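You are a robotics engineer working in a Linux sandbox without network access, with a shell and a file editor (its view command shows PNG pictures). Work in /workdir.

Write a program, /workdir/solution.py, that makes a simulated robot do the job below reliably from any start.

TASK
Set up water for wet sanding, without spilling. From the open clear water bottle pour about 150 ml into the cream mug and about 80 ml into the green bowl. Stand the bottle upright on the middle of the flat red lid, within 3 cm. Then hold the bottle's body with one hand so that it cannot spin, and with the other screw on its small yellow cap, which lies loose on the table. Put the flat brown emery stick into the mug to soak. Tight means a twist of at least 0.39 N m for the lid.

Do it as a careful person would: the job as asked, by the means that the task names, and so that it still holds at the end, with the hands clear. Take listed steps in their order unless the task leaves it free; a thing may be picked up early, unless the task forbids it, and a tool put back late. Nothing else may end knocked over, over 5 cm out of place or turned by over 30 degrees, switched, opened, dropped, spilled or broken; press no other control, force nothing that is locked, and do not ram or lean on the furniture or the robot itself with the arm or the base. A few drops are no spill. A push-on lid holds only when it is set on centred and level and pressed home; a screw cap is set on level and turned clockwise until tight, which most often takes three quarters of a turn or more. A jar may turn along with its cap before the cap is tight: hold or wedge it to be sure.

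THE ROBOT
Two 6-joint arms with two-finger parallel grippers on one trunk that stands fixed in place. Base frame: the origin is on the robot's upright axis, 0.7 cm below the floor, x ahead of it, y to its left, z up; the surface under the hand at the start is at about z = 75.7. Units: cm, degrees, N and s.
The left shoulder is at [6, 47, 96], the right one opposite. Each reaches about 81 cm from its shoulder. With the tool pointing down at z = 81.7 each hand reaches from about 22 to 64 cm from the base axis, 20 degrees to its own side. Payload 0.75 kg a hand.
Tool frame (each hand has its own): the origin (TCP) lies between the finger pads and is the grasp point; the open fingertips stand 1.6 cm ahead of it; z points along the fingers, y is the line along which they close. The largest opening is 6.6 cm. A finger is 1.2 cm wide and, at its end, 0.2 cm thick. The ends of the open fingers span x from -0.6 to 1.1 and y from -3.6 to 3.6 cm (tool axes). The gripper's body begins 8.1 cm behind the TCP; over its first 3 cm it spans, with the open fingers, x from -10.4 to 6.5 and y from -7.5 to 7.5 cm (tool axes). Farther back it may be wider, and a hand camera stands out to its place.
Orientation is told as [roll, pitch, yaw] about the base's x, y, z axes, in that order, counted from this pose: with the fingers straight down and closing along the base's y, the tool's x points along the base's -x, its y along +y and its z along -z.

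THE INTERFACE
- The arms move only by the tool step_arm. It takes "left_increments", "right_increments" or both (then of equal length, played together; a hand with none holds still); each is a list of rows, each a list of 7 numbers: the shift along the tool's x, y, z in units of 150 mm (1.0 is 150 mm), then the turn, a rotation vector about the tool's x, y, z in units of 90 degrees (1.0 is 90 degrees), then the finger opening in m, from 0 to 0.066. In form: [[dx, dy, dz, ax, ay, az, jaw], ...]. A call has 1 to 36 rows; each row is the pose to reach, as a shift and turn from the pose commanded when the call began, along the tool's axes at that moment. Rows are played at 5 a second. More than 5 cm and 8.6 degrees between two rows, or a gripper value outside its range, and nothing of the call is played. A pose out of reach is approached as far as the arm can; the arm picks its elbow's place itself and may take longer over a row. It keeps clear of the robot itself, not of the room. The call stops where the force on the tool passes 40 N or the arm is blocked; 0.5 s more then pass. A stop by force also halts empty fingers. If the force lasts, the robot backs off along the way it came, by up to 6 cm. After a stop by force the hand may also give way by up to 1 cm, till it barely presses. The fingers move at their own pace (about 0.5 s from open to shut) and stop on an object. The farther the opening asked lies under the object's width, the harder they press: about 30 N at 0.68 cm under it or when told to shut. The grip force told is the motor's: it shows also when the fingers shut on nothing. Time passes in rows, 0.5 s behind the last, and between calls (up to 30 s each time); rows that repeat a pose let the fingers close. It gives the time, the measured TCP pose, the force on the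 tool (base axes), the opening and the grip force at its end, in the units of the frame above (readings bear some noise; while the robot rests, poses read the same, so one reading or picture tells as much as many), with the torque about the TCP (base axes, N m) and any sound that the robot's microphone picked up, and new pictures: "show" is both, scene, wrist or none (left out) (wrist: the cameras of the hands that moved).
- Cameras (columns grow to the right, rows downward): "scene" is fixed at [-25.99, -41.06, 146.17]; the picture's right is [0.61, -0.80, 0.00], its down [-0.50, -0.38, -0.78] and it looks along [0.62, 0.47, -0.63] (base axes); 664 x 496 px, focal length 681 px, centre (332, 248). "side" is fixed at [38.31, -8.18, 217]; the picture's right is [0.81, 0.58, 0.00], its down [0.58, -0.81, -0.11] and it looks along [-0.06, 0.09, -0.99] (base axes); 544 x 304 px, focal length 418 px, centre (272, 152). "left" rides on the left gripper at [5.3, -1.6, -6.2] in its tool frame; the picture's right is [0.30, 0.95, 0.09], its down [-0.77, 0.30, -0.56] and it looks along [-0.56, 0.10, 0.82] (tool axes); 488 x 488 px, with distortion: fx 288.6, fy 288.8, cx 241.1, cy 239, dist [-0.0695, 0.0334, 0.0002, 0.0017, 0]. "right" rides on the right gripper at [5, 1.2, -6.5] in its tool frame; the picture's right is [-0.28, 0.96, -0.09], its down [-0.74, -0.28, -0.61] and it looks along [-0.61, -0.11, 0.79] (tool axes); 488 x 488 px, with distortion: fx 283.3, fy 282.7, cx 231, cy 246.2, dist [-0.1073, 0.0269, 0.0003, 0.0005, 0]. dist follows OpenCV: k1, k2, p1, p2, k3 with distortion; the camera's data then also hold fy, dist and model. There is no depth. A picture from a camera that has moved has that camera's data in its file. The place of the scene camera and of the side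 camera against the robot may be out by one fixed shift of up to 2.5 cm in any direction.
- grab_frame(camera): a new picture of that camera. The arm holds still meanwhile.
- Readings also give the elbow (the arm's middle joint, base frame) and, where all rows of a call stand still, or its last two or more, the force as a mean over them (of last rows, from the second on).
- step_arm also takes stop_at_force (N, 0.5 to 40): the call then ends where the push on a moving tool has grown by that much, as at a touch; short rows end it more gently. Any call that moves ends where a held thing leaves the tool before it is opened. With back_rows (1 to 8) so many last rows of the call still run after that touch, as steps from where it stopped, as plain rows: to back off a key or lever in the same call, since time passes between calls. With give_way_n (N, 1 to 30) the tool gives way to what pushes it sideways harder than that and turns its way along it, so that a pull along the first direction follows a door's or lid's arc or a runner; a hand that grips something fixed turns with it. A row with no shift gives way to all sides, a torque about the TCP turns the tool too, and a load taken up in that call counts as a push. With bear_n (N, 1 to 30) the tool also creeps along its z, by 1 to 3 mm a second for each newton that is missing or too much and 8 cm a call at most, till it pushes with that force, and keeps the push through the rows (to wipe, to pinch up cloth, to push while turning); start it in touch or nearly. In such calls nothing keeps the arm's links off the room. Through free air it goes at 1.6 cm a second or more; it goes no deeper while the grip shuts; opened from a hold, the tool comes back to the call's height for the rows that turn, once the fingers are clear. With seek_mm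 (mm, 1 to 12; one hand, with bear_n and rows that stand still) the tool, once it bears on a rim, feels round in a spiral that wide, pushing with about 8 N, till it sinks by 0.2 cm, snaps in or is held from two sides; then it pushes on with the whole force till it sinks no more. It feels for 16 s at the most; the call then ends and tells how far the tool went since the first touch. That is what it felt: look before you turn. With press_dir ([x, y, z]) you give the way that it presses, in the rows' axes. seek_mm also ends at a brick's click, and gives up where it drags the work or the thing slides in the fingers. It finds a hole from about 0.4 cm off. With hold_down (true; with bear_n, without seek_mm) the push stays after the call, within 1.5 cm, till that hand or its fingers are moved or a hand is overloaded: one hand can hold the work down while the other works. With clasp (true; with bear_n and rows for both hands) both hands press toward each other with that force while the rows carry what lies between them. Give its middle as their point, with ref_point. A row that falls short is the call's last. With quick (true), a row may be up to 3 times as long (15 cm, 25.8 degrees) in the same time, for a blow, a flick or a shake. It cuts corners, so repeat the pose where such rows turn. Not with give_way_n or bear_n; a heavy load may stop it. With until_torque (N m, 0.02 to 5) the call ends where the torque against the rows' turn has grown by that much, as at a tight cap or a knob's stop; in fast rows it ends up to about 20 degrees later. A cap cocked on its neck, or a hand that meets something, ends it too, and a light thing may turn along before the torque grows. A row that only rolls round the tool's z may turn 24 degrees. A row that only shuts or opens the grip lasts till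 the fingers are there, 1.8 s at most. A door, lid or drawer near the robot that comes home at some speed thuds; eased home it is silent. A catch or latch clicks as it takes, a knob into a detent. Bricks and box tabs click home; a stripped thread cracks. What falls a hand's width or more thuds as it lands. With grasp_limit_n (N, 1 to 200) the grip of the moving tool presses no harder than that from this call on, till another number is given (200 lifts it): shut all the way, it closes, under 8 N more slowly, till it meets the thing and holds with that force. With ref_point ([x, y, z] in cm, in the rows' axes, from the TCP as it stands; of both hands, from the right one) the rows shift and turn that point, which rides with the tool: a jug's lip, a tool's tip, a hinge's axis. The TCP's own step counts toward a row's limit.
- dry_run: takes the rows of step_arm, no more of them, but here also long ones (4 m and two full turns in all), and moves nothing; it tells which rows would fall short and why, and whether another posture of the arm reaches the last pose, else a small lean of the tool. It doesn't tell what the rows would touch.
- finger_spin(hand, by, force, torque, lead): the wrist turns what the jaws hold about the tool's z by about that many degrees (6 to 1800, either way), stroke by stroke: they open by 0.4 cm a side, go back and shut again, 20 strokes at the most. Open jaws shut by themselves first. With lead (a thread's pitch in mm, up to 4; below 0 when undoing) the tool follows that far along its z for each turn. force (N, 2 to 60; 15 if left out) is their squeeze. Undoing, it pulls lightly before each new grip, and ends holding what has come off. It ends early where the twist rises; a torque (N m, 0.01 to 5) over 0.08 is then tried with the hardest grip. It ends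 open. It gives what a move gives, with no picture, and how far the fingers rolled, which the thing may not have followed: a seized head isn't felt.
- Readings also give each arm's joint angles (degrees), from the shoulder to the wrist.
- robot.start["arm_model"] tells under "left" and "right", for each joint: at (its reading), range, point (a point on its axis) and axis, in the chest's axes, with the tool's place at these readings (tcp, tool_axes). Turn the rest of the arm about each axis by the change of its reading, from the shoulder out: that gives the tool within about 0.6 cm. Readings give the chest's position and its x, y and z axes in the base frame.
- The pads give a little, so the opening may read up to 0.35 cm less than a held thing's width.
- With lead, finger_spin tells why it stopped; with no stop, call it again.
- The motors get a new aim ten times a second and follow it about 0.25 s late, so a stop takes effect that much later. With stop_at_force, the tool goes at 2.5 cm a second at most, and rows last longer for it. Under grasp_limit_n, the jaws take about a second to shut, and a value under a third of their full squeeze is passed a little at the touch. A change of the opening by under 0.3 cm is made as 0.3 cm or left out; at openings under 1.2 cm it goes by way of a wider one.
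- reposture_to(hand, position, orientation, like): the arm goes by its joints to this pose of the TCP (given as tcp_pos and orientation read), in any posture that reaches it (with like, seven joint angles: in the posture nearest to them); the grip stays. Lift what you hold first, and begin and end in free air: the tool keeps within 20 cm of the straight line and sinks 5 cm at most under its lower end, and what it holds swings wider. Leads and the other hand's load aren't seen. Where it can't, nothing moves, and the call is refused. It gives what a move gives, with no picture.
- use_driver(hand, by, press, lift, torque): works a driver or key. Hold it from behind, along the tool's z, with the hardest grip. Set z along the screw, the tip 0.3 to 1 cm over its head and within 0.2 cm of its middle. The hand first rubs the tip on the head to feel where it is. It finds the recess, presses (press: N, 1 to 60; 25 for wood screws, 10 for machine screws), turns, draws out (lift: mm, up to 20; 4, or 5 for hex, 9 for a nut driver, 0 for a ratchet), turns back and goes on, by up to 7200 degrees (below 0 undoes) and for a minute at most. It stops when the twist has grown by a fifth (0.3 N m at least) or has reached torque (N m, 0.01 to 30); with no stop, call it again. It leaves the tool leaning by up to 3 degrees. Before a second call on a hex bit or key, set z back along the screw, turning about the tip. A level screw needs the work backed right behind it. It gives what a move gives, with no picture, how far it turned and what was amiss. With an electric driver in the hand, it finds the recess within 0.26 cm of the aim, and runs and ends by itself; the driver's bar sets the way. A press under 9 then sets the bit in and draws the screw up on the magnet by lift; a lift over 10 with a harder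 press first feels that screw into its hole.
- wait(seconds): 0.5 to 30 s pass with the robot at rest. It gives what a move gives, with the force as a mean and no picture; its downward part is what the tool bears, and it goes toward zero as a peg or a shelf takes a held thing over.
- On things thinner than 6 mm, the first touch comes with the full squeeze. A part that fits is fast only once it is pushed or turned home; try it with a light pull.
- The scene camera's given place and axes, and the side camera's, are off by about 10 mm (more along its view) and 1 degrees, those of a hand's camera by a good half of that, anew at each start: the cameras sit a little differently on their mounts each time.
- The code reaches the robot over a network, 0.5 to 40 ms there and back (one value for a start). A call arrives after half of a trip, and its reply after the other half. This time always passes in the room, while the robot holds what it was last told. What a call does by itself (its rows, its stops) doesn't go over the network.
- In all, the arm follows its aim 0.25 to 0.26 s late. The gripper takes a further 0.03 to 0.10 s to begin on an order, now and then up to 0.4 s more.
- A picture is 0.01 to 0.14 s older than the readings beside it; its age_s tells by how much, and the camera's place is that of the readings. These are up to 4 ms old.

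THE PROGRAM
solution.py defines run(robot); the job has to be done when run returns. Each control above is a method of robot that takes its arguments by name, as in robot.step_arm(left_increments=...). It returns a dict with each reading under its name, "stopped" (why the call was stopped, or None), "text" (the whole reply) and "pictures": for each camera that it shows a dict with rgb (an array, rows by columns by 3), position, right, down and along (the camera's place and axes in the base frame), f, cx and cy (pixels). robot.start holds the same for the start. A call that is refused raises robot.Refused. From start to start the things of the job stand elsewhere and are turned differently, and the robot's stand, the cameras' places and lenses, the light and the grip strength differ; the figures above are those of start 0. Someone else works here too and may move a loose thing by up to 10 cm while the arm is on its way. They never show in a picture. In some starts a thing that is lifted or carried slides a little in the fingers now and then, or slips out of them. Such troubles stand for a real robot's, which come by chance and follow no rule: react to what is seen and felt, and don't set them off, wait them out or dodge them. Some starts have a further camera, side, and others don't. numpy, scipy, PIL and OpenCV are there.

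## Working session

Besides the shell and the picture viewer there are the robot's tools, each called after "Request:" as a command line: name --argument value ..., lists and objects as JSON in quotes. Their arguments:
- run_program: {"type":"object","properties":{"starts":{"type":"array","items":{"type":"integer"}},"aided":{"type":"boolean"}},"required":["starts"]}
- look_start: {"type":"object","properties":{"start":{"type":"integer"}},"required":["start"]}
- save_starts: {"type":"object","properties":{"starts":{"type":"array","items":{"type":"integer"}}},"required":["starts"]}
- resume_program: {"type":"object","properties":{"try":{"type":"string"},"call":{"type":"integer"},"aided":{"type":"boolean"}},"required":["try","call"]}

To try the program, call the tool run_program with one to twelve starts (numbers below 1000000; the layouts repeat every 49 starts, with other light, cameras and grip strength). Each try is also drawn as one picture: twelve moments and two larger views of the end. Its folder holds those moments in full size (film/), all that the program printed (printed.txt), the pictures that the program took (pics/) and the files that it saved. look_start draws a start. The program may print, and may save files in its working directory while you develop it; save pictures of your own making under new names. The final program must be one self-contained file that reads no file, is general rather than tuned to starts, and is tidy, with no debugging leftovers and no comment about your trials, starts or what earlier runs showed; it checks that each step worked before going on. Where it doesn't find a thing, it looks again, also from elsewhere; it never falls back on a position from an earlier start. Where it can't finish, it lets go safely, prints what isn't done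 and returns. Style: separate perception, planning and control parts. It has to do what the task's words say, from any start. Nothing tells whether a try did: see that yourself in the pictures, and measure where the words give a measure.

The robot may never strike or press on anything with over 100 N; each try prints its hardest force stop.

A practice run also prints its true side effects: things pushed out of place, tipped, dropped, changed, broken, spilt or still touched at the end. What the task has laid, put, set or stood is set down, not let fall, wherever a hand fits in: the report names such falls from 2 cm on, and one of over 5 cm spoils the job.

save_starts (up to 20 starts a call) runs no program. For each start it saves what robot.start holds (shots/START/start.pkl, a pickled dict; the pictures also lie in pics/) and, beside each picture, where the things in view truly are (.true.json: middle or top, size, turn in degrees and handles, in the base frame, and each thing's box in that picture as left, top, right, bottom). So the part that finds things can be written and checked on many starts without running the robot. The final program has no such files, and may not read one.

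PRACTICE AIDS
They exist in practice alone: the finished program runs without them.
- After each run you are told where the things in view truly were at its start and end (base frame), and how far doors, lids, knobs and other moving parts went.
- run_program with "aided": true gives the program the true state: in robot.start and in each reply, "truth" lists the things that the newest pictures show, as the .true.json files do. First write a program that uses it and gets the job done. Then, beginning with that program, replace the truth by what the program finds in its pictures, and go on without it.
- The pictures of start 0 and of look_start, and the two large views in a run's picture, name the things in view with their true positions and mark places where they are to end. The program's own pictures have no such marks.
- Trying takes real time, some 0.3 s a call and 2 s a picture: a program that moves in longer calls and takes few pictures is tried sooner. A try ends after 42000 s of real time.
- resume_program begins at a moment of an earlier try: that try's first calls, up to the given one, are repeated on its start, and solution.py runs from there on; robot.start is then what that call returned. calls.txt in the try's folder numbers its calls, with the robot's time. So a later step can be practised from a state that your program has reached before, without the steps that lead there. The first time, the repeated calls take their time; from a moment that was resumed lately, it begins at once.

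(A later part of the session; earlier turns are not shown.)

```bash
cd /workdir/src; cat 20* 25*
```

```text
# ---------------------------------------------------------------- perception: single pictures

FINGER_EDGES = np.array([[[1.535, 1.731, -2.0], [0.787, 0.216, 1.6]],
                         [[0.45, 0.0, 1.646], [-0.45, 0.0, 1.646]],
                         [[-0.228, 0.0, 1.6], [-1.501, 0.345, -2.0]]])
FINGER_CORNERS = np.array([[0.8, 0.22, 1.65], [0.8, 0, 1.65], [-0.6, 0, 1.65],
                           [-2.6, 0.6, -5], [-2.6, 3, -4], [1.6, 1.9, -2.4]])

# Each tint is 1 on its thing and 0 around it; r, g and b are logarithms, counted from the cloth's colour.
TINTS = {
    "red": lambda r, g, b: ramp(r - g, 0, 0.8) * ramp(g - b, 0.5, 0.3),
    "green": lambda r, g, b: ramp(g - np.maximum(r, b - 0.05), 0, 0.3),
    "yellow": lambda r, g, b: ramp(g - b, 0, 0.8) * ramp(r - g, -0.25, -0.1),
    "pale yellow": lambda r, g, b: ramp(g - b, 0, 0.4) * ramp(r - g, -0.25, -0.1),
    "cream": lambda r, g, b: ramp(g - b, 0, 0.15),
    "shaded cream": lambda r, g, b: ramp(g - b, 0, 0.12) * (0.6 + 1.2 * ramp(g, 0.3, -0.9)),
    "tan": lambda r, g, b: ramp(r - b, 0.1, 0.45) * ramp(g - b, 0.05, 0.25),
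    "brown": lambda r, g, b: 2 * ramp(b + 2 * (b - g), -0.2, -2),
    "print": lambda r, g, b: ramp(g - np.minimum(r, b), 0.05, 0.3),
    "black": lambda r, g, b: ramp(g, 0, -1.6),
}


class Picture:
    """A picture with its lens and the best known pose of its camera."""

    def __init__(self, source, data, readings, cloth=None):
        self.source, self.rgb = source, np.ascontiguousarray(data["rgb"], np.uint8)
        self.size = np.array(self.rgb.shape[1::-1])
        self.focal = np.array([data["f"], data.get("fy", data["f"])])
        self.centre = np.array([data["cx"], data["cy"]])
        self.distortion = np.array(data.get("dist", np.zeros(5)), float)
        axes = np.array([data["right"], data["down"], data["along"]]).T
        self.frame = pose(data["position"], Rotation.from_matrix(axes).as_matrix())
        self.hidden = np.zeros(self.rgb.shape[:2], np.uint8)
        self.joints = read_joints(readings, source) if source in MIRROR else np.zeros(6)
        self.jaw = readings.get(source + "_opening")
        self.cloth = self.bright_colour()
        if cloth is not None:
            self.cloth = cloth * self.cloth.mean() / cloth.mean()
        self.tints = {}

    def bright_colour(self):
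        pixels = self.rgb[::2, ::2].reshape(-1, 3)
        dimmest = pixels.min(axis=1)
        bright = pixels[dimmest >= np.percentile(dimmest, 75)]
        unclipped = bright[bright.max(axis=1) < 250]
        return np.median(unclipped if len(unclipped) > 800 else bright, axis=0) + 1

    def logarithms(self):
        smooth = cv2.GaussianBlur(self.rgb.astype(np.float32), (0, 0), 0.7)
        return np.moveaxis(np.log(smooth / np.float32(self.cloth) + 0.08), 2, 0)

    def tint(self, colour):
        if colour not in self.tints:
            self.tints[colour] = TINTS[colour](*self.logarithms())
        return self.tints[colour]

    def project(self, points):
        """Pixels of points; those far outside the view are kept just off the picture."""
        local = (points - self.frame[:3, 3]) @ self.frame[:3, :3]
        depth = np.maximum(local[..., 2], norm(local[..., :2], axis=-1) / 1.9 + 1e-6)
        x, y = local[..., 0] / depth, local[..., 1] / depth
        k1, k2, p1, p2, k3 = self.distortion
        r = x * x + y * y
        gain = 1 + r * (k1 + r * (k2 + r * k3))
        bent = [x * gain + 2 * p1 * x * y + p2 * (r + 2 * x * x), y * gain + 2 * p2 * x * y + p1 * (r + 2 * y * y)]
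        return np.stack(bent, axis=-1) * self.focal + self.centre

    def on_plane(self, pixels, height):
        """Where the rays of the pixels meet a level plane; very far off if they do not."""
        lens = np.array([[self.focal[0], 0, self.centre[0]], [0, self.focal[1], self.centre[1]], [0, 0, 1]])
        flat = cv2.undistortPoints(np.asarray(pixels, float).reshape(-1, 1, 2), lens, self.distortion)[:, 0]
        rays = np.c_[flat, np.ones(len(flat))] @ self.frame[:3, :3].T
        length = (height - self.frame[2, 3]) / (rays[:, 2:] + 1e-9)
        return self.frame[:3, 3] + rays * np.where(length > 0, length, 1e4)

    def scale(self, point):
        """Pixels per centimetre at a point."""
        return self.focal[0] / norm(point - self.frame[:3, 3])

    def pixels_for(self, length, frame):
        return int(np.clip(length * self.scale(frame[:3, 3]), 4, 36))

    def shows(self, pixels):
        inside = ((pixels >= 3) & (pixels < self.size - 3)).all(axis=-1)
        column, row = np.moveaxis(np.clip(pixels, 0, self.size - 1).astype(int), -1, 0)
        return inside & (self.hidden[row, column] == 0)

    def hide(self, points, border=4):
        corners = cv2.convexHull(self.project(points).astype(np.int32))
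        cv2.fillConvexPoly(self.hidden, corners, 1)
        cv2.polylines(self.hidden, [corners], True, 1, 2 * border)


def read_joints(readings, side):
    return np.delete(np.array(readings[side + "_joint angles"], float), 2)


def read_tool(readings, side):
    axes = Rotation.from_euler("xyz", readings[side + "_orientation"], degrees=True).as_matrix()
    return pose(readings[side + "_tcp_pos"], axes @ TOOL_DOWN)


def sample(image, pixels):
    column, row = np.moveaxis(pixels.astype(np.float32), -1, 0)
    return cv2.remap(image, column, row, cv2.INTER_LINEAR, borderMode=cv2.BORDER_REPLICATE).astype(float)


def slopes(image, pixels, normals, reach, blur):
    """How fast an image changes on short lines through the pixels, scaled to the height of a step."""
    steps = np.arange(-reach - 2, reach + 2.1, 0.5)
    values = sample(image, pixels[:, None] + steps[:, None] * normals[:, None])
    return steps[4:-4], ndimage.gaussian_filter1d(values, 2 * blur, axis=1, order=1)[:, 4:-4] * 5 * blur


def peaks(steps, values):
    k = np.clip(values.argmax(axis=1), 1, len(steps) - 2)
    before, top, after = (values[np.arange(len(k)), k + i] for i in (-1, 0, 1))
    part = (before - after) / (2 * np.minimum(before - 2 * top + after, -1e-9))
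    return steps[k] + np.clip(part, -1, 1) * (steps[1] - steps[0]), top


def silhouette(picture, frame, body, count):
    """Points on the outline of a convex body, and the outward directions there in the picture."""
    pixels = picture.project(carry(frame, body))
    first = cv2.convexHull(pixels.astype(np.float32), returnPoints=False)[:, 0]
    second = np.roll(first, -1)
    sides = pixels[second] - pixels[first]
    lengths = norm(sides, axis=1) + 1e-9
    ends = np.cumsum(lengths)
    along = (np.arange(count) + 0.5) / count * ends[-1]
    k = np.searchsorted(ends, along)
    part = ((ends[k] - along) / lengths[k])[:, None]
    return body[first[k]] * part + body[second[k]] * (1 - part), sides[k, ::-1] * [1, -1] / lengths[k, None]


class Shape:
    """The convex part of a thing that is traced in pictures, with its origin `lift` over the thing's foot.

    Of a hollow thing only the near side is traced, and its `mouth` if it has one. It takes `proof` whole outlines,
    summed over pictures, to believe that the thing is at a new place.
    """

    def __init__(self, colour, layers, long=False, hollow=False, mouth=None, seed=None, handle=None, proof=0.7):
        points = np.vstack(layers)
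        self.lift = (points[:, 2].min() + points[:, 2].max()) / 2
        self.points, self.mouth, self.handle = (
            None if part is None else np.array(part) - self.lift * EZ for part in (points, mouth, handle))
        self.colour, self.seed, self.long, self.hollow, self.proof = colour, seed or colour, long, hollow, proof
        self.spread = np.array([5, 5, 1, 2, 2, 20 if long else 0.01])

    def outline(self, picture, frame):
        points, normals = silhouette(picture, frame, self.points, 48)
        if self.hollow:
            toward = unit(carry(inv(frame), picture.frame[:3, 3]) - points)
            near = (unit(points * [1, 1, 0]) * toward).sum(axis=1) > -0.25
            points, normals = points[near], normals[near]
        if self.mouth is None:
            return points, normals
        return map(np.vstack, zip((points, normals), silhouette(picture, frame, self.mouth, 40)))


class Fingers:
    """The edges of the fingers, in the tool's frame, as their own hand's camera sees them."""

    colour, long, spread = "black", False, np.array([1.0, 1.0, 1.5, 0.7, 0.7, 0.7])

    def __init__(self, jaw):
        points = np.vstack([np.linspace(a, b, n + 2)[1:-1] for (a, b), n in zip(FINGER_EDGES, (20, 8, 20))])
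        ways = np.repeat(FINGER_EDGES[:, 1] - FINGER_EDGES[:, 0], (20, 8, 20), axis=0)
        points = points + EY * jaw / 2
        self.points, self.ways = np.vstack([points, points * [1, -1, 1]]), np.vstack([ways, ways * [-1, 1, -1]])

    def outline(self, picture, frame):
        here, there = picture.project(carry(frame, np.stack([self.points, self.points + self.ways * 1e-3])))
        return self.points, unit(there - here)[:, ::-1] * [-1, 1]


SHAPES = {
    "lid": Shape("red", [rounded_box(8.45, 2.3, 0.3, 0.1), rounded_box(8.5, 4.8, 3.1, 1.0),
                         rounded_box(8.47, 4.87, 3.0, 2.5)], long=True),
    "bowl": Shape("green", [circle(3.65, 0.3), circle(6.18, 3.7), circle(6.18, 4.15)]),
    "mug": Shape("shaded cream", [circle(3.8, 0.2), circle(3.9, 9.4)], hollow=True, mouth=circle(3.55, 9.4),
                 seed="cream", handle=[[4.8, 0, 8.0], [6.0, 0, 7.9], [7.0, 0, 6.7], [7.1, 0, 5.4], [6.4, 0, 3.9]]),
    "cap": Shape("yellow", [circle(1.57, 0.03), circle(1.53, 1.15), circle(1.4, 1.32)], proof=1.1),
    "bottle": Shape("pale yellow", [circle(1.6, 19.65), circle(1.6, 20.05)], hollow=True, proof=1.2),
    "stick": Shape("brown", [rounded_box(8.0, 0.88, 0.02, z) for z in (0.0, 0.9)], long=True, seed="tan",
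                   handle=[[x, 0, 0.9] for x in range(2, 8)]),
}
CAPPED_BOTTLE = Shape("yellow", [circle(1.6, 19.65), circle(1.53, CAP_SEAT + 1), circle(1.4, CAP_SEAT + 1.15)],
                      hollow=True)
PINCHED_CAP = copy.copy(SHAPES["cap"])
PINCHED_CAP.spread = np.array([5, 5, 1, 8, 8, 0.01])
OUTLINES = {name: shape.points + shape.lift * EZ for name, shape in SHAPES.items()}
OUTLINES["bottle"] = np.vstack([circle(2.9, 0), circle(2.9, 13), circle(1.6, 20), circle(1.3, BOTTLE_HEIGHT)])


class Sighting:
    """A shape fitted to the edges of one picture, starting from a guess of its pose."""

    def __init__(self, picture, shape, guess, reach):
        self.picture, self.shape, self.frame = picture, shape, guess
        self.fit = self.cover = 0.0
        self.slide(reach)
        anchor = self.frame
        for step in [step for step in (20, 12, 8, 5) if step < 0.8 * reach] + [4, 3, 2, 2]:
            if not self.refine(step, anchor):
                self.fit = self.cover = 0.0
                break
        self.in_camera = inv(picture.frame) @ self.frame

    @property
    def place(self):
        """The pose in the base frame, by what is now known of the camera."""
        return self.picture.frame @ self.in_camera

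    @property
    def good(self):
        return self.fit > 0.45 and self.cover > 0.3

    def distance(self, point):
        """How far off a point lies; the line of sight, which one picture tells poorly, counts less."""
        middle = self.in_camera[:3, 3]
        offset = carry(inv(self.picture.frame), point) - middle
        return norm(offset - 0.6 * (offset @ unit(middle)) * unit(middle))

    def edges(self, reach):
        points, normals = self.shape.outline(self.picture, self.frame)
        pixels = self.picture.project(carry(self.frame, points))
        steps, rises = slopes(self.picture.tint(self.shape.colour), pixels, normals, reach, 1.2)
        return points, normals, pixels, steps, -rises

    def slide(self, reach):
        """Shift the guess across the view to where its outline meets the most edges."""
        _, normals, pixels, steps, drops = self.edges(reach)
        drops = ndimage.maximum_filter1d(np.clip(drops, 0, 0.6), 1 + int(reach) // 3, axis=1)
        grid = np.arange(-int(reach), int(reach) + 1)
        shifts = np.stack(np.meshgrid(grid, grid), axis=-1).reshape(-1, 2)
        shifts = shifts[norm(shifts, axis=1) <= reach]
        k = np.clip(np.round((shifts @ normals.T - steps[0]) * 2).astype(int), 0, len(steps) - 1)
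        votes = (drops[np.arange(len(drops)), k] * self.picture.shows(pixels + shifts[:, None])).sum(axis=1)
        best = shifts[np.argmax(votes * (1 - 0.15 * norm(shifts, axis=1) / reach))]
        camera = self.picture.frame
        depth = (self.frame[:3, 3] - camera[:3, 3]) @ camera[:3, 2]
        self.frame = shifted(self.frame, camera[:3, :2] @ (best / self.picture.focal) * depth)

    def refine(self, reach, anchor):
        points, normals, pixels, steps, drops = self.edges(reach)
        offsets, strength = peaks(steps, drops * (1 - 0.3 * (steps / reach) ** 2))
        found = pixels + offsets[:, None] * normals
        steps, changes = slopes(self.picture.rgb, found, normals, 2, 0.6)
        found = found + peaks(steps, norm(changes, axis=2))[0][:, None] * normals
        shown = self.picture.shows(found)
        valid = shown & (strength > 0.15)
        if valid.sum() < 8:
            return False
        for _ in range(2):
            nudged = self.frame @ small_pose(np.vstack([np.zeros(6), np.eye(6) * 1e-3]))
            gaps = ((self.picture.project(carry(nudged, points)) - found) * normals).sum(axis=-1)
            weights = np.sqrt(valid / (1 + (gaps[0] / (0.25 * reach)) ** 2))
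            self.equations = np.c_[(gaps[1:] - gaps[0]).T * 1e3, gaps[0]] * weights[:, None]
            prior = np.c_[np.eye(6), small_vector(inv(anchor) @ self.frame)] * (reach / self.shape.spread)[:, None]
            both = np.vstack([self.equations, prior])
            change = -np.linalg.lstsq(both[:, :6], both[:, 6], rcond=None)[0]
            self.frame = self.frame @ small_pose(change)
            self.equations[:, 6] += self.equations[:, :6] @ change
        matched = (valid & (np.abs(gaps[0]) < 0.8 + 0.025 * self.picture.scale(self.frame[:3, 3]))).sum()
        self.fit, self.cover = matched / shown.sum(), matched / len(points)
        return True

    def constraint(self, floor):
        """Six linear equations in the shape's offset from this fit, which trust it no further than `floor`."""
        rows = np.linalg.qr(self.equations, mode="r")[:6]
        blur = rows[:, :6] * floor
        return np.linalg.solve(np.linalg.cholesky(np.eye(6) + blur @ blur.T), rows)


def blobs(picture, shape, height, level):
    """Middle, long direction and relative size of each patch of the shape's colour, laid out at its height."""
    mask = ((picture.tint(shape.seed) > level) & (picture.hidden == 0)).astype(np.uint8)
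    mask = cv2.morphologyEx(mask, cv2.MORPH_CLOSE, np.ones((3, 3), np.uint8))
    for contour in cv2.findContours(mask, cv2.RETR_LIST, cv2.CHAIN_APPROX_SIMPLE)[0]:
        hull = cv2.convexHull(contour)
        moments = cv2.moments(hull)
        if moments["m00"] < 20 or cv2.contourArea(contour, True) > 0:
            continue
        middle = picture.on_plane([moments["m10"] / moments["m00"], moments["m01"] / moments["m00"]], height)[0]
        if middle[0] > 12 and np.hypot(middle[0], max(abs(middle[1]) - 45, 0)) < 90:
            rim = picture.on_plane(hull[:, 0], height)[:, :2]
            _, (length, width), yaw = cv2.minAreaRect(rim.astype(np.float32))
            frame = pose(middle, turn(EZ, (yaw if length > width else yaw + 90) if shape.long else 0.0))
            whole = cv2.convexHull(picture.project(carry(frame, shape.points)).astype(np.float32))
            yield frame, moments["m00"] / max(cv2.contourArea(whole), 1)


def search(picture, name, around, within):
    """Sightings at every place around a point where the picture may show the thing."""
    shape, guesses = SHAPES[name], []
    for level in (0.6, 0.25) if shape.hollow else (0.55,):
        for frame, size in blobs(picture, shape, around[2] + shape.lift, level):
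            if (0.15 if name == "stick" else 0.3) < size < 3 and norm(frame[:2, 3] - around[:2]) < within:
                for along in (-4, 0, 4) if name == "stick" else (0,):
                    guess = frame @ pose(EX * along)
                    if all(norm(guess[:3] - other[:3]) > 0.7 for other in guesses):
                        guesses.append(guess)
    found = [Sighting(picture, shape, guess, picture.pixels_for(2, guess)) for guess in guesses[:30]]
    return [sighting for sighting in found if sighting.good]


def arc(radius, height, half_angle, count):
    return turn(EZ, np.linspace(-half_angle, half_angle, count)) @ [-radius, 0, height]


# Points on the label's two green borders and on the neck ring, then points just beside them.
BOTTLE_MARKS = np.vstack([arc(2.9, 6.15, 55, 14), arc(2.9, 11.55, 55, 22), arc(1.6, 19.85, 95, 14),
                          arc(2.9, 5.95, 55, 14), arc(2.9, 11.33, 55, 22), arc(1.95, 19.85, 95, 14)])


def bottle_in_hand(picture, expected):
    """The frame of the bottle, which may have slid or tipped between the fingers, and how clearly it shows."""
    def frames(changes):
        return expected @ pose(10 * EZ) @ small_pose(changes) @ pose(-10 * EZ)

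    def votes(changes):
        pixels = picture.project(carry(frames(changes), BOTTLE_MARKS))
        on, beside = np.split(np.where(picture.shows(pixels), sample(picture.tint("print"), pixels), np.nan), 2, axis=1)
        return np.nan_to_num(on - beside).mean(axis=1) - changes**2 @ [0.04, 0.1, 0.002, 0.002, 0.0004, 0]

    changes = np.column_stack(combinations(np.arange(-1.2, 1.3, 0.3), 0, np.arange(-4, 3, 0.12), 0, np.arange(-12, 13, 1.5), 0))
    nudges = np.column_stack(combinations(*[[-1, 0, 1]] * 5, 0)) * [0.2, 0.1, 0.1, 1, 1, 0]
    for size in (1, 1, 0.6, 0.6, 0.3, 0.3, 0.15, 0):
        changes = changes[votes(changes).argmax()] + size * nudges
    return frames(changes[0]), votes(changes[:1])[0]


def seen_in_hand(picture, name, expected):
    """The frame at the foot of a held thing as its hand's camera shows it, or None."""
    if name == "bottle":
        frame, clearness = bottle_in_hand(picture, expected)
        return frame if clearness > 0.2 else None
    shape = SHAPES[name]
    sighting = Sighting(picture, shape, expected @ pose(shape.lift * EZ), 24)
    picture.hide(carry(sighting.frame, shape.points), 3)
    return sighting.frame @ pose(-shape.lift * EZ) if sighting.good else None


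def shows_stick(pictures, mug):
    """Whether some spot over the mug has the colour of bare wood in all the pictures."""
    spots = mug + np.column_stack(combinations(*[np.arange(-6, 6.1, 0.2)] * 2, (11, 12.5)))
    return np.min([sample(p.tint("tan"), p.project(spots)[None]) for p in pictures], axis=0).max() > 0.3


# ---------------------------------------------------------------- perception: water in a vessel

def volume_below(vessel, level):
    heights, radii = INSIDES[vessel].T
    slices = np.linspace(heights[0], max(level, heights[0]), 50)
    return np.pi * np.mean(np.interp(slices, heights, radii) ** 2) * (slices[-1] - slices[0])


class Gauge:
    """Reads a vessel's content from a camera at rest: the water's grey climbs the far wall.

    `first` is a picture from before, when the vessel held `content`.
    """

    def __init__(self, vessel, foot, first, content):
        self.vessel, self.content, self.cloth = vessel, content, first.cloth
        self.frame = pose(foot + SHAPES[vessel].lift * EZ)
        (floor, _), (top, mouth) = INSIDES[vessel][[0, -1]]
        eye, self.heights = first.frame[:3, 3] - foot, np.arange(floor - 0.4, top - 0.3, 0.03)
        wall = np.array([arc(np.interp(h, *INSIDES[vessel].T), h, 60, 40) for h in self.heights])
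        wall = wall @ turn(EZ, -heading(eye))
        in_mouth = wall + (eye - wall) * (top - wall[..., 2:]) / (eye[2] - wall[..., 2:])
        self.pixels = first.project(foot + wall)
        self.seen = (norm(in_mouth[..., :2], axis=-1) < mouth - 0.2) & first.shows(self.pixels)
        self.before = self.colours(first)

    def colours(self, picture):
        smooth = cv2.GaussianBlur(picture.rgb.astype(np.float32), (0, 0), 0.8)
        return np.log(sample(smooth, self.pixels) / self.cloth + 0.04) @ WALL_COLOURS[self.vessel]

    def shows_vessel(self, picture):
        sighting = Sighting(picture, SHAPES[self.vessel], self.frame, picture.pixels_for(1.2, self.frame))
        return sighting.cover > 0.25 and sighting.distance(self.frame[:3, 3]) < 1.0

    def read(self, picture):
        seen = self.seen & picture.shows(self.pixels)
        blur = 1.5 / np.median(norm(np.diff(self.pixels, axis=0), axis=-1))
        rises = ndimage.gaussian_filter1d(self.colours(picture) - self.before, blur, axis=0, order=1) * 3.5 * blur
        edges = np.ma.median(np.ma.masked_array(rises, ~seen), axis=1).filled(0)
        edges = edges * ramp(seen.sum(axis=1), 6, 14)
        level = self.heights[edges.argmax()] if edges.max() > 0.055 else 0
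        return max(self.content, volume_below(self.vessel, level))


def trend(readings):
    """The content and its growth from picture to picture, with the waves evened out."""
    recent = [content for content in readings[-5:] if content > 0]
    if len(recent) < 2:
        return readings[-1], 0.0
    flow = np.clip(np.polyfit(range(len(recent)), recent, 1)[0], 0, 12)
    return np.mean(recent) + flow * (len(recent) - 1) / 2, flow
```

```bash
cd /workdir/src; cat 30* 50*
```

```text
# ---------------------------------------------------------------- perception: the world from many pictures

GRID = np.dstack(np.mgrid[10:100, -105:105]).astype(float)


class Mark:
    """One resting place of a thing: x, y, height of its foot over the table, and yaw."""

    def __init__(self, name, where):
        self.name, self.where, self.sightings = name, np.array(where, float), []
        self.expected = self.where.copy()


class World:
    """Where the things are, found together with the errors of the cameras and of the arms' readings."""

    SOURCES = ("left", "right", "scene", "side")
    # Likely errors of a source: joint offsets, pose of the arm's base, pose of the camera on its mount.
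    ARM_ERRORS = [0.8, 0.8, 0.8, 2.5, 2.5, 2.5, 0.4, 0.4, 0.3, 0.35, 0.35, 0.01, 0.5, 0.5, 0.9, 0.5, 0.5, 0.5]
    FIXED_ERRORS = [1e-3] * 12 + [1.6, 1.6, 2.0, 0.8, 0.8, 0.8]
    POSTURE_ERRORS = [0.08, 0.08, 0.08, 0.25, 0.25, 0.25]
    SHAPE_ERRORS = np.array([0.04, 0.04, 0.04, 0.7, 0.7, 0.5])

    def __init__(self, kinematics):
        self.kinematics = kinematics
        self.mounts, self.cloths = {}, {}
        self.errors = np.zeros((len(self.SOURCES), 18))
        self.table = np.array([[NOMINAL_TABLE]])
        self.marks, self.places, self.fingers = [], {}, {}
        self.slack, self.newest = {}, {}
        self.shapes, self.handles = dict(SHAPES), {}
        self.free_spots, self.clutter, self.margin = None, None, 0.0

    @property
    def table_height(self):
        return self.table[0, 0]

    def tool(self, side, joints):
        """The tool's true pose at these joint readings."""
        offsets, base, slack = self.arm_errors(side)
        return base @ self.kinematics[side].forward(joints + offsets) @ slack

    def arm_errors(self, side):
        errors, shoulder = self.errors[self.SOURCES.index(side)], self.kinematics[side].shoulder
        slack = self.slack.get(self.newest.get(side), np.zeros(6))
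        return errors[:6], pose(shoulder) @ small_pose(errors[6:12]) @ pose(-shoulder), small_pose(slack)

    def mount(self, source):
        return self.mounts[source] @ small_pose(self.errors[self.SOURCES.index(source), 12:])

    def holders(self, pictures, slack):
        """The pose of what carries the camera, for each of the pictures."""
        frames = np.tile(np.eye(4), (len(pictures), 1, 1))
        for side, arm in self.kinematics.items():
            own = [i for i, picture in enumerate(pictures) if picture.source == side]
            if own:
                offsets, base, _ = self.arm_errors(side)
                frames[own] = base @ arm.forward([pictures[i].joints + offsets for i in own]) @ small_pose(slack[own])
        return frames

    def develop(self, source, data, readings):
        """Turn a camera's reply into a picture that knows its pose and what its fingers hide."""
        picture = Picture(source, data, readings, self.cloths.get(source))
        holder = read_tool(readings, source) if source in MIRROR else np.eye(4)
        self.mounts.setdefault(source, inv(holder) @ picture.frame)
        self.newest[source] = picture
        holder = self.holders([picture], np.zeros((1, 6)))[0]
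        picture.frame = holder @ self.mount(source)
        if source in MIRROR:
            if not self.cloths:
                holder = picture.frame @ self.find_fingers(picture, holder).in_camera
            for sign in (1, -1):
                picture.hide(carry(holder, (FINGER_CORNERS + EY * picture.jaw / 2) * [1, sign, 1]))
        return picture

    def find_fingers(self, picture, tool):
        """The clearest sighting so far of a hand's fingers, which tells how its camera sits."""
        guesses = shifted(tool, np.outer(np.linspace(-2.1, 2.1, 7), picture.frame[:3, 2]))
        found = [Sighting(picture, Fingers(picture.jaw), guess, 36) for guess in guesses]
        self.fingers[picture.source] = max([self.fingers.get(picture.source, found[0]), *found], key=lambda s: s.fit)
        return self.fingers[picture.source]

    def foot(self, name):
        x, y, height, _ = self.places[name].where
        return np.array([x, y, self.table_height + height])

    def frame(self, name):
        return pose(self.foot(name) + self.shapes[name].lift * EZ, turn(EZ, self.places[name].where[3]))

    def stand(self, name):
        """The frame at a thing's foot, with x toward its handle."""
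        return pose(self.foot(name), turn(EZ, self.handles.get(name, self.places[name].where[3])))

    def put(self, name, x, y, height=0.0, yaw=0.0):
        """Begin a new resting place, which pictures have yet to pin down."""
        self.places[name] = Mark(name, [x, y, height, yaw if SHAPES[name].long else 0.0])
        self.marks.append(self.places[name])

    def ground(self, name, point):
        """How high over the table a thing stands at a point."""
        if name == "lid" or "lid" not in self.places:
            return 0.0
        return LID_HEIGHT * (footprint_gap(point, self.stand("lid"), *BLOCKS["lid"][:3]) < -1)

    def supposing(self, name, *where, margin=0.0):
        """A world for planning, in which one thing stands elsewhere and all are larger by a margin."""
        world = copy.copy(self)
        world.places, world.marks, world.margin = dict(self.places), [], margin
        world.put(name, *where)
        return world

    def track(self, name, pictures, tolerance):
        """Sightings of a thing at the place where it is believed to be."""
        shape, guess, found = self.shapes[name], self.frame(name), []
        for picture in pictures:
            if picture.shows(picture.project(carry(guess, shape.points))).mean() > 0.35:
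                found.append(Sighting(picture, shape, guess, picture.pixels_for(tolerance, guess)))
        return [s for s in found if s.good and s.distance(guess[:3, 3]) < tolerance]

    def discover(self, name, pictures, tolerance, within):
        """The best set of sightings, one to a picture, that agree on a place."""
        last = self.foot(name) if name in self.places else self.table_height * EZ
        found = [s for picture in pictures for s in search(picture, name, last, within)]
        found = sorted((s for s in found if not self.explained(s)), key=lambda s: s.cover)
        groups = [list({s.picture: s for s in found if s.distance(seed.place[:3, 3]) < tolerance}.values())
                  for seed in found]
        return max(groups, key=support, default=[])

    def explained(self, sighting):
        """Whether another thing was sighted better at the same spot of the same picture."""
        ray = sighting.in_camera[:3, 3]
        return any(other.picture is sighting.picture and other.shape is not sighting.shape
                   and other.cover > sighting.cover - 0.1 and angle_between(ray, other.in_camera[:3, 3]) < 1
                   for mark in self.places.values() for other in mark.sightings)

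    def observe(self, name, pictures, within, tolerance=1.2, needed=0.5):
        """Add what the pictures show of a thing, which may have been moved, and return those sightings."""
        found = self.track(name, pictures, tolerance) if name in self.places else []
        if support(found) < needed:
            elsewhere = self.discover(name, pictures, tolerance, within)
            if support(elsewhere) >= max(needed, SHAPES[name].proof):
                found, best = elsewhere, max(elsewhere, key=lambda s: s.cover).place
                self.put(name, *best[:2, 3], self.ground(name, best[:3, 3]), heading(best[:3, 0]))
        if found:
            mark = self.places[name]
            mark.sightings = [s for s in mark.sightings if s.picture not in pictures] + found
        return found

    def find_handle(self, name, pictures):
        """Note the direction of the mug's handle, or of the stick's bare wooden end."""
        shape, frame = SHAPES[name], self.frame(name)
        turns = np.arange(0, 360, 180 if shape.long else 10)
        votes = np.zeros(len(turns))
        for sighting in self.places[name].sightings:
            picture = sighting.picture
            if picture in pictures:
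                pixels = picture.project(carry(frame @ pose(axes=turn(EZ, turns)), shape.handle))
                tint = picture.tint(shape.seed).copy()
                if shape.hollow:
                    body = cv2.convexHull(picture.project(carry(frame, shape.points)).astype(np.int32))
                    cv2.fillConvexPoly(tint, body, 0.3)
                votes += ((np.minimum(sample(tint, pixels), 0.8) - 0.3) * picture.shows(pixels)).sum(axis=1)
        self.handles[name] = self.places[name].where[3] + turns[votes.argmax()]

    def adjust(self, rounds=3):
        """Robust least squares over all sightings so far."""
        marks = [mark for mark in self.marks if mark.sightings]
        sightings = [s for mark in marks for s in mark.sightings] + list(self.fingers.values())
        if not marks:
            return
        pictures = list(dict.fromkeys(s.picture for s in sightings))
        view = np.array([pictures.index(s.picture) for s in sightings])
        source = np.array([self.SOURCES.index(s.picture.source) for s in sightings])
        owner = np.array([i for i, mark in enumerate(marks) for _ in mark.sightings] + [0] * len(self.fingers))
        things = len(sightings) - len(self.fingers)
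        lifts = np.outer([s.shape.lift for s in sightings[:things]], EZ)
        where, expected = np.array([m.where for m in marks]), np.array([m.expected for m in marks])
        slack = np.array([self.slack.get(picture, np.zeros(6)) for picture in pictures])
        yaws = np.array([heading(s.place[:3, 0]) for s in sightings[:things]])
        flips = 180 * np.round((yaws - where[owner[:things], 3]) / 180)
        seen = inv([s.in_camera for s in sightings])
        rules = np.array([s.constraint(self.SHAPE_ERRORS) for s in sightings])

        def misfits():
            frames = self.holders(pictures, slack)[view]
            mounts = np.array([self.mount(name) if name in self.mounts else np.eye(4) for name in self.SOURCES])
            cameras, at = frames @ mounts[source], where[owner[:things]]
            frames[:things] = pose(at[:, :3] + lifts + self.table_height * EZ, turn(EZ, at[:, 3] + flips))
            return breaches(rules, seen @ inv(cameras) @ frames)

        likely = [[5, 5, 0.13 if m.expected[2] > 0 else 0.03, 30 if SHAPES[m.name].long else 0.01] for m in marks]
        solve_blocks(misfits, rounds, [
            (self.errors, source, 0, [self.ARM_ERRORS] * 2 + [self.FIXED_ERRORS] * 2),
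            (slack, view, 0, self.POSTURE_ERRORS),
            (where, owner, expected, likely),
            (self.table, 0 * view, NOMINAL_TABLE, 2.0)])
        for mark, values in zip(marks, where):
            mark.where = values
        self.slack = dict(zip(pictures, slack))
        self.place_cameras(pictures)

    def place_cameras(self, pictures):
        slack = np.array([self.slack.get(picture, np.zeros(6)) for picture in pictures])
        for picture, holder in zip(pictures, self.holders(pictures, slack)):
            picture.frame = holder @ self.mount(picture.source)

    def build(self, pictures):
        """Find all things afresh: the large ones first, which correct the cameras for the small ones."""
        self.marks, self.places = [], {}
        for names, tolerance in ((("lid", "bowl"), 8.0), (("mug", "cap"), 3.0), (SHAPES, 1.5), (SHAPES, 0.8)):
            for name in names:
                self.observe(name, pictures, np.inf, tolerance, needed=1.0)
            self.adjust(6)
            self.place_cameras(pictures)

    def map_table(self, pictures):
        """Find the bare cloth among the things of the job, and the distances to the clutter around them."""
        cells, layers = np.dstack([GRID, np.full(GRID.shape[:2], self.table_height)]), []
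        for picture in pictures:
            pixels = picture.project(cells)
            r, g, b = (sample(layer, pixels) for layer in picture.logarithms())
            layers.append(np.ma.masked_array([r - g, g - b, g], [~picture.shows(pixels)] * 3))
        red, yellow, bright = np.ma.median(np.ma.stack(layers), axis=0)
        odd = (abs(red) > 0.12) | (abs(yellow) > 0.055) | (bright < -0.6)
        near = np.min([footprint_gap(cells, self.stand(name), *BLOCKS[name][:3]) for name in self.places], axis=0)
        known = (near < 4.5) | (GRID[..., 0] < BENCH_EDGE + 6)
        small = odd.filled(False) & ~known
        large = ndimage.binary_opening(ndimage.binary_fill_holes(small), np.ones((5, 5)))
        self.clutter = [(ndimage.distance_transform_edt(~mask), height) for mask, height in ((small, 1.5), (large, 6.0))]
        among = np.zeros(GRID.shape[:2], np.uint8)
        corners = np.array([(self.foot(name)[:2] - GRID[0, 0])[::-1] for name in self.places], np.int32)
        cv2.fillConvexPoly(among, cv2.convexHull(corners), 1)
        among = ndimage.distance_transform_edt(1 - among) < 3
        self.free_spots = cells[among & (self.clutter[0][0] > 4)]

    def learn_cloth(self, pictures):
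        """Keep the cloth's colour in each camera, for pictures that show little of it."""
        for source in self.mounts:
            own = [picture for picture in pictures if picture.source == source]
            self.cloths[source] = np.median([unit(picture.cloth) for picture in own], axis=0)


def support(sightings):
    return sum(sighting.cover for sighting in sightings)


def cap_on_neck(pictures, expected, bottle):
    """The frame at the cap's foot, counted from its seat, by how it lies to the neck ring in each of the pictures."""
    found, ring = [], SHAPES["bottle"]
    for picture in pictures:
        reach = picture.pixels_for(0.9, expected)
        pair = [Sighting(picture, PINCHED_CAP, expected @ pose(PINCHED_CAP.lift * EZ), reach)]
        picture.hide(carry(pair[0].frame, PINCHED_CAP.points), 1)
        pair.append(Sighting(picture, ring, bottle @ pose(ring.lift * EZ), reach))
        found += pair * all(sighting.good for sighting in pair)
    if not found:
        raise Failed("the cap is not seen at the neck")
    change, slack, view = np.zeros((1, 6)), np.zeros((len(found) // 2, 3)), np.arange(len(found)) // 2
    rules = np.array([sighting.constraint(np.repeat([0.02, 1], 3)) for sighting in found])

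    def misfits():
        frames = [expected @ small_pose(change[0]) @ pose(PINCHED_CAP.lift * EZ), bottle @ pose(ring.lift * EZ)]
        return breaches(rules, inv([s.frame for s in found]) @ shifted(np.array(frames * len(slack)), slack[view]))

    solve_blocks(misfits, 6, [(change, 0 * view, 0, [0.5, 0.5, 0.5, 3, 8, 0.01]), (slack, view, 0, 0.3)])
    return shifted(expected @ small_pose(change[0]), -carry(bottle, CAP_SEAT * EZ))


def is_seated(cap):
    """Whether the cap's edge is well under the rim all round."""
    return carry(cap, circle(1.4, 0))[:, 2].max() < 0.2 and norm(cap[:2, 3]) < 0.5


def breaches(rules, offsets):
    """How far the offsets of shapes from their sightings break those sightings' constraints."""
    return np.einsum("nij,nj->ni", rules[..., :6], small_vector(offsets)) + rules[..., 6]


def solve_blocks(misfits, rounds, groups):
    """Gauss-Newton steps with outlier weights, changing the unknowns in place.

    A group is: unknowns (blocks by entries), the block that each misfit hangs on, expected values, likely errors.
    """
    for left in range(rounds, 0, -1):
        base, columns = misfits(), []
        for values, block, _, _ in groups:
            slope = np.zeros(base.shape + values.shape)
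            for k in range(values.shape[1]):
                values[:, k] += 1e-4
                slope[np.arange(len(base)), :, block, k] = (misfits() - base) * 1e4
                values[:, k] -= 1e-4
            columns.append(slope.reshape(base.shape + (-1,)))
        weights = 1 / np.sqrt(1 + (base**2).sum(axis=1, keepdims=True) / (9 * 4.0 ** max(left - 3, 0)))
        slope = (np.concatenate(columns, axis=2) * weights[..., None]).reshape(base.size, -1)
        stiffness = np.concatenate([np.broadcast_to(likely, v.shape).ravel() ** -2.0 for v, _, _, likely in groups])
        strain = np.concatenate([(values - expected).ravel() for values, _, expected, _ in groups])
        step = np.linalg.solve(slope.T @ slope + np.diag(stiffness),
                               slope.T @ (base * weights).ravel() + stiffness * strain)
        for values, _, _, _ in groups:
            values -= step[:values.size].reshape(values.shape)
            step = step[values.size:]


# ---------------------------------------------------------------- planning: postures and routes

OPEN = 6.6
PARKED = np.array([10.0, -35.0, 115.0, 0.0, 70.0, 0.0])

# Balls (x, y, z, radius) that cover the hand, in the tool's frame, and what it carries, in that thing's frame.
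FINGER_BALLS = np.array([[0, 0.2, 1.0, 0.55], [0, 0.45, -0.3, 1.0], [0, 0.9, -2.3, 1.7], [0, 1.3, -5.6, 2.8]])
HAND_BALLS = np.array([[0, 5.6, -9.3, 2.6], [0, -5.6, -9.3, 2.6], [0, 0, -11.6, 3.6], [0, 0, -15.5, 3.4],
                       [0, 0, -20, 3.6], [-4.5, 0, -12.5, 2.6], [-8, 0, -11, 3.2], [5.2, 0, -7.3, 2.6]])
NO_BALLS = np.zeros((0, 4))
LOAD_BALLS = {"bottle": np.array([[0, 0, 2.5, 3.7], [0, 0, 8, 3.3], [0, 0, 13, 3.3], [0, 0, 17, 2.0]]),
              "stick": np.array([[x, 0, 0.5, 0.9] for x in np.linspace(-7.2, 7.2, 7)])}

Plan = namedtuple("Plan", "cost side index tools joints", defaults=(np.inf, None, None, None, None))


def cheapest(plans):
    return min([Plan(), *plans], key=lambda plan: plan.cost)


class Limb:
    """An arm's shape and state. `grip` is the tool's pose in the frame of the thing held, which is `load`."""

    def __init__(self, side, world):
        self.side, self.world, self.kinematics = side, world, world.kinematics[side]
        self.joints, self.opening = PARKED, OPEN
        self.hold(None, None)

    def hold(self, name, grip):
        self.load, self.grip, self.cargo = name, grip, NO_BALLS
        if name in LOAD_BALLS:
            self.cargo = np.c_[carry(inv(grip), LOAD_BALLS[name][:, :3]), LOAD_BALLS[name][:, 3]]
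        return self

    def supposing(self, **state):
        limb = copy.copy(self)
        vars(limb).update(state)
        return limb

    @property
    def tool(self):
        return self.world.tool(self.side, self.joints)

    @property
    def held(self):
        """The frame at the foot of the thing held."""
        return self.tool @ inv(self.grip)

    @property
    def bend(self):
        return 1 if self.joints[4] > 0 else -1

    def solve(self, tools, bend):
        offsets, base, slack = self.world.arm_errors(self.side)
        return self.kinematics.inverse(inv(base) @ tools @ inv(slack), bend) - offsets

    def balls(self, joints):
        """Centres and radii of the balls that cover the arm, and the tool's pose."""
        offsets, base, slack = self.world.arm_errors(self.side)
        elbow, wrist, tool = self.kinematics.links(joints + offsets)
        tool = base @ tool @ slack
        finger = FINGER_BALLS + [0, self.opening / 2, 0, 0]
        hand = np.vstack([finger, finger * [1, -1, 1, 1], HAND_BALLS, self.cargo])
        links = [elbow + (end - elbow) * part for end, parts in
                 ((wrist, (0.2, 0.4, 0.6, 0.8)), (self.kinematics.shoulder, (0, 0.22, 0.44))) for part in parts]
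        centres = np.concatenate([carry(tool, hand[:, :3]), np.stack(links, axis=-2)], axis=-2)
        return centres, np.r_[hand[:, 3], [3.8] * 4, [4.5] * 3], tool

    def droop(self, joints):
        """Degrees by which the shoulder sags under the arm and its load."""
        _, wrist, tool = self.kinematics.links(joints)
        levers = [norm((point - self.kinematics.shoulder)[..., :2], axis=-1) for point in (wrist, tool[..., :3, 3])]
        return 0.036 * levers[0] + 0.014 * levers[1] * (self.load == "bottle") - 0.3

    def strain(self, joints):
        """How awkward postures are: near a joint's limit, stretched out, folded up or heavy on the shoulder."""
        margin, elbow = self.kinematics.margin(joints), joints[..., 2]
        cost = 2 * ramp(margin, 15, 3) + 9 * ramp(elbow, 75, 25) ** 2 + 2 * ramp(elbow, 145, 165)
        if self.load == "bottle":
            cost = cost + 15 * ramp(self.droop(joints), 2.1, 2.7) ** 2
        return np.where((margin > 3) & (elbow > 25), cost, np.inf)


class Room:
    """What an arm has to keep clear of: table, bench, things, clutter and, if given, the other arm."""

    def __init__(self, world, ignore=(), other=None):
        self.world = world
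        self.blocks = [(world.stand(name), *BLOCKS[name]) for name in world.places if name not in ignore]
        if "bottle" in set(world.places) - set(ignore):
            self.blocks += [(world.stand("bottle"), 0, 0, radius, height) for radius, height in BOTTLE_TOP]
        if "mug" in world.handles:
            self.blocks.append((world.stand("mug") @ pose(EX * 5.8), 1.2, 0, 0.9, 8.6))
        self.blocks += [(pose(), BENCH_EDGE, 61, 0, BENCH_TOP), (pose(EX * -20), 0, 0, 8, 200)]
        self.blocks += [(pose(arm.shoulder), 0, 0, 7, 3) for arm in world.kinematics.values()]
        for sign in (1, -1):
            unseen = max([64] + [sign * world.foot(name)[1] + 28 for name in world.places])
            self.blocks.append((pose(sign * (unseen + 50) * EY), 200, 50, 0, 200))
        centres, radii, _ = other.balls(other.joints) if other else np.zeros((3, 0))
        self.other = list(zip(centres.reshape(-1, 3), itertools.cycle(radii)))

    def gaps(self, points):
        """Distance from points to what stands on the table or beside it."""
        gaps = np.full(points.shape[:-1], np.inf)
        for stand, *footprint, height in self.blocks:
            level, over = footprint_gap(points, stand, *footprint), points[..., 2] - stand[2, 3] - height
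            gaps = np.minimum(gaps, np.hypot(np.maximum(level, 0), np.maximum(over, 0)))
        for centre, radius in self.other:
            gaps = np.minimum(gaps, norm(points - centre, axis=-1) - radius - 1.5)
        return gaps - self.world.margin

    def clutter_gaps(self, points):
        gaps, cells = np.full(points.shape[:-1], np.inf), np.moveaxis(points[..., :2] - GRID[0, 0], -1, 0)
        for distances, height in self.world.clutter or ():
            level = ndimage.map_coordinates(distances, cells, order=1, cval=99.0)
            gaps = np.minimum(gaps, np.hypot(level, np.maximum(points[..., 2] - self.world.table_height - height, 0)))
        return gaps

    def rate(self, limb, joints):
        """For each posture: the least clearance, a cost for being close to things, and the tool's pose."""
        centres, radii, tool = limb.balls(joints)
        floor = self.world.table_height + (0 if self.world.clutter else BOTTLE_HEIGHT + 3)
        gaps = np.minimum(self.gaps(centres), centres[..., 2] - floor) - radii
        crowding = np.exp(-np.maximum(np.minimum(gaps, self.clutter_gaps(centres) - radii + 0.5), 0)).sum(axis=-1)
        return gaps.min(axis=-1), crowding, tool


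def choose(limb, room, tools, costs=0.0):
    """The best of many short paths of the tool (paths by poses), which have costs of their own.

    With the open bottle the wrist can neither flip nor unwind, so it keeps to one range of postures.
    """
    bends = [-1] if limb.load == "bottle" else [-1, 1]
    joints = np.concatenate([limb.solve(tools, bend) for bend in bends])
    costs = np.tile(np.broadcast_to(costs, len(tools)), len(bends))
    if limb.load == "bottle":
        costs = np.where(np.abs(joints[:, 0, 3] + joints[:, 0, 5]) < 150, costs, np.inf)
    swing = np.abs(np.diff(joints, axis=1)).max(axis=(1, 2), initial=0)
    awkward = limb.strain(joints) + 3 * ramp(np.abs(joints[..., 4]), 28, 5) ** 2
    costs = costs + awkward.max(axis=1) + (swing / 60) ** 4 + np.abs(joints[:, 0] - limb.joints).max(axis=1) / 300
    order = [i for i in np.argsort(costs) if costs[i] < 40]
    best = Plan()
    for first in range(0, len(order), 100):
        some = order[first:first + 100]
        if costs[some[0]] > best.cost:
            break
        clearance, crowding, _ = room.rate(limb, joints[some])
        totals = np.where(clearance.min(axis=1) > 0, costs[some] + 2 * crowding.max(axis=1), np.inf)
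        i = some[totals.argmin()]
        best = cheapest([best, Plan(totals.min(), limb.side, i % len(tools), tools[i % len(tools)], joints[i])])
    return best


def waypoints(limb, goal, scattered):
    """Postures that a route may pass: above its ends, drawn back from them, and some scattered around those."""
    ends, nodes = np.array([limb.joints, goal]), []
    tools = limb.world.tool(limb.side, ends)
    if limb.load == "bottle":
        tools = [pose(tool[:3, 3], turn_onto((tool @ inv(limb.grip))[:3, 2], EZ) @ tool[:3, :3]) for tool in tools]
    between = np.concatenate([tools[:1], straight(*tools, 15, 50)])
    for bend in set(np.sign(ends[:, 4])):
        nodes += list(limb.solve(shifted(between[:, None], np.outer([4, 10, 18], EZ)), bend).reshape(-1, 6))
    for end, wrist in itertools.product(ends, ends[:, 3:]):
        nodes += [np.r_[end[0], drawn, wrist] for drawn in (end[1:3] + [-25, 15], (-35, 115), (-15, 140))]
    nodes = np.array(nodes)[limb.kinematics.margin(np.array(nodes)) > 2]
    dice = np.random.default_rng(scattered)
    around = np.vstack([dice.choice(ends, scattered), dice.choice(nodes, scattered)])
    around = around + dice.normal(size=around.shape) * [8, 10, 14, 25, 20, 25]
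    return np.vstack([ends, nodes, around[limb.kinematics.margin(around) > 2]])


def route(limb, room, goal):
    """Corners of a clear way through joint space, on which the bottle tips no further than at its ends."""
    ends = np.array([limb.joints, goal])

    def rate(joints):
        clearance, crowding, tool = room.rate(limb, joints)
        lean = 1 - (tool @ inv(limb.grip))[:, 2, 2] if limb.load == "bottle" else 0 * crowding
        return clearance, crowding, lean

    def tolls(joints, margin):
        clearance, crowding, lean = rate(joints)
        from_ends = np.abs(joints[:, None] - ends)[..., :3].max(axis=2)
        needed = np.minimum((end_clearance - 0.3 + 0.05 * margin * from_ends).min(axis=1), margin)
        return np.where((clearance < needed) | (lean > max(0.2, *end_lean + 0.02)), np.inf, 15 * crowding + 8 * lean)

    end_clearance, _, end_lean = rate(ends)
    for scattered, margin in ((0, 4.0), (20, 3.0), (30, 1.8), (60, 0.7)):
        nodes = waypoints(limb, goal, scattered)
        corners = shortest_way(nodes[tolls(nodes, margin) < np.inf], partial(tolls, margin=margin))
        if corners is not None:
            return corners
    raise Failed(f"no clear way for the {limb.side} arm")


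def shortest_way(nodes, tolls):
    """The cheapest way from the first posture to the second; a piece's tolls are reckoned once it looks good."""
    lengths = np.abs((nodes[:, None] - nodes) * [1, 1, 1, 0.5, 0.5, 0.4]).max(axis=2)
    costs, checked = lengths + 8.0, set()
    while len(checked) < 1500:
        total, after = dijkstra(costs, indices=1, return_predecessors=True)
        if np.isinf(total[0]):
            break
        way = [0]
        while way[-1] != 1:
            way.append(after[way[-1]])
        edges = {tuple(sorted(edge)) for edge in zip(way, way[1:])} - checked
        if not edges:
            return nodes[way]
        checked |= edges
        for a, b in edges:
            joints = np.linspace(nodes[a], nodes[b], int(lengths[a, b] / 1.5) + 2)
            costs[a, b] = costs[b, a] = costs[a, b] + tolls(joints).sum()
    return None
```

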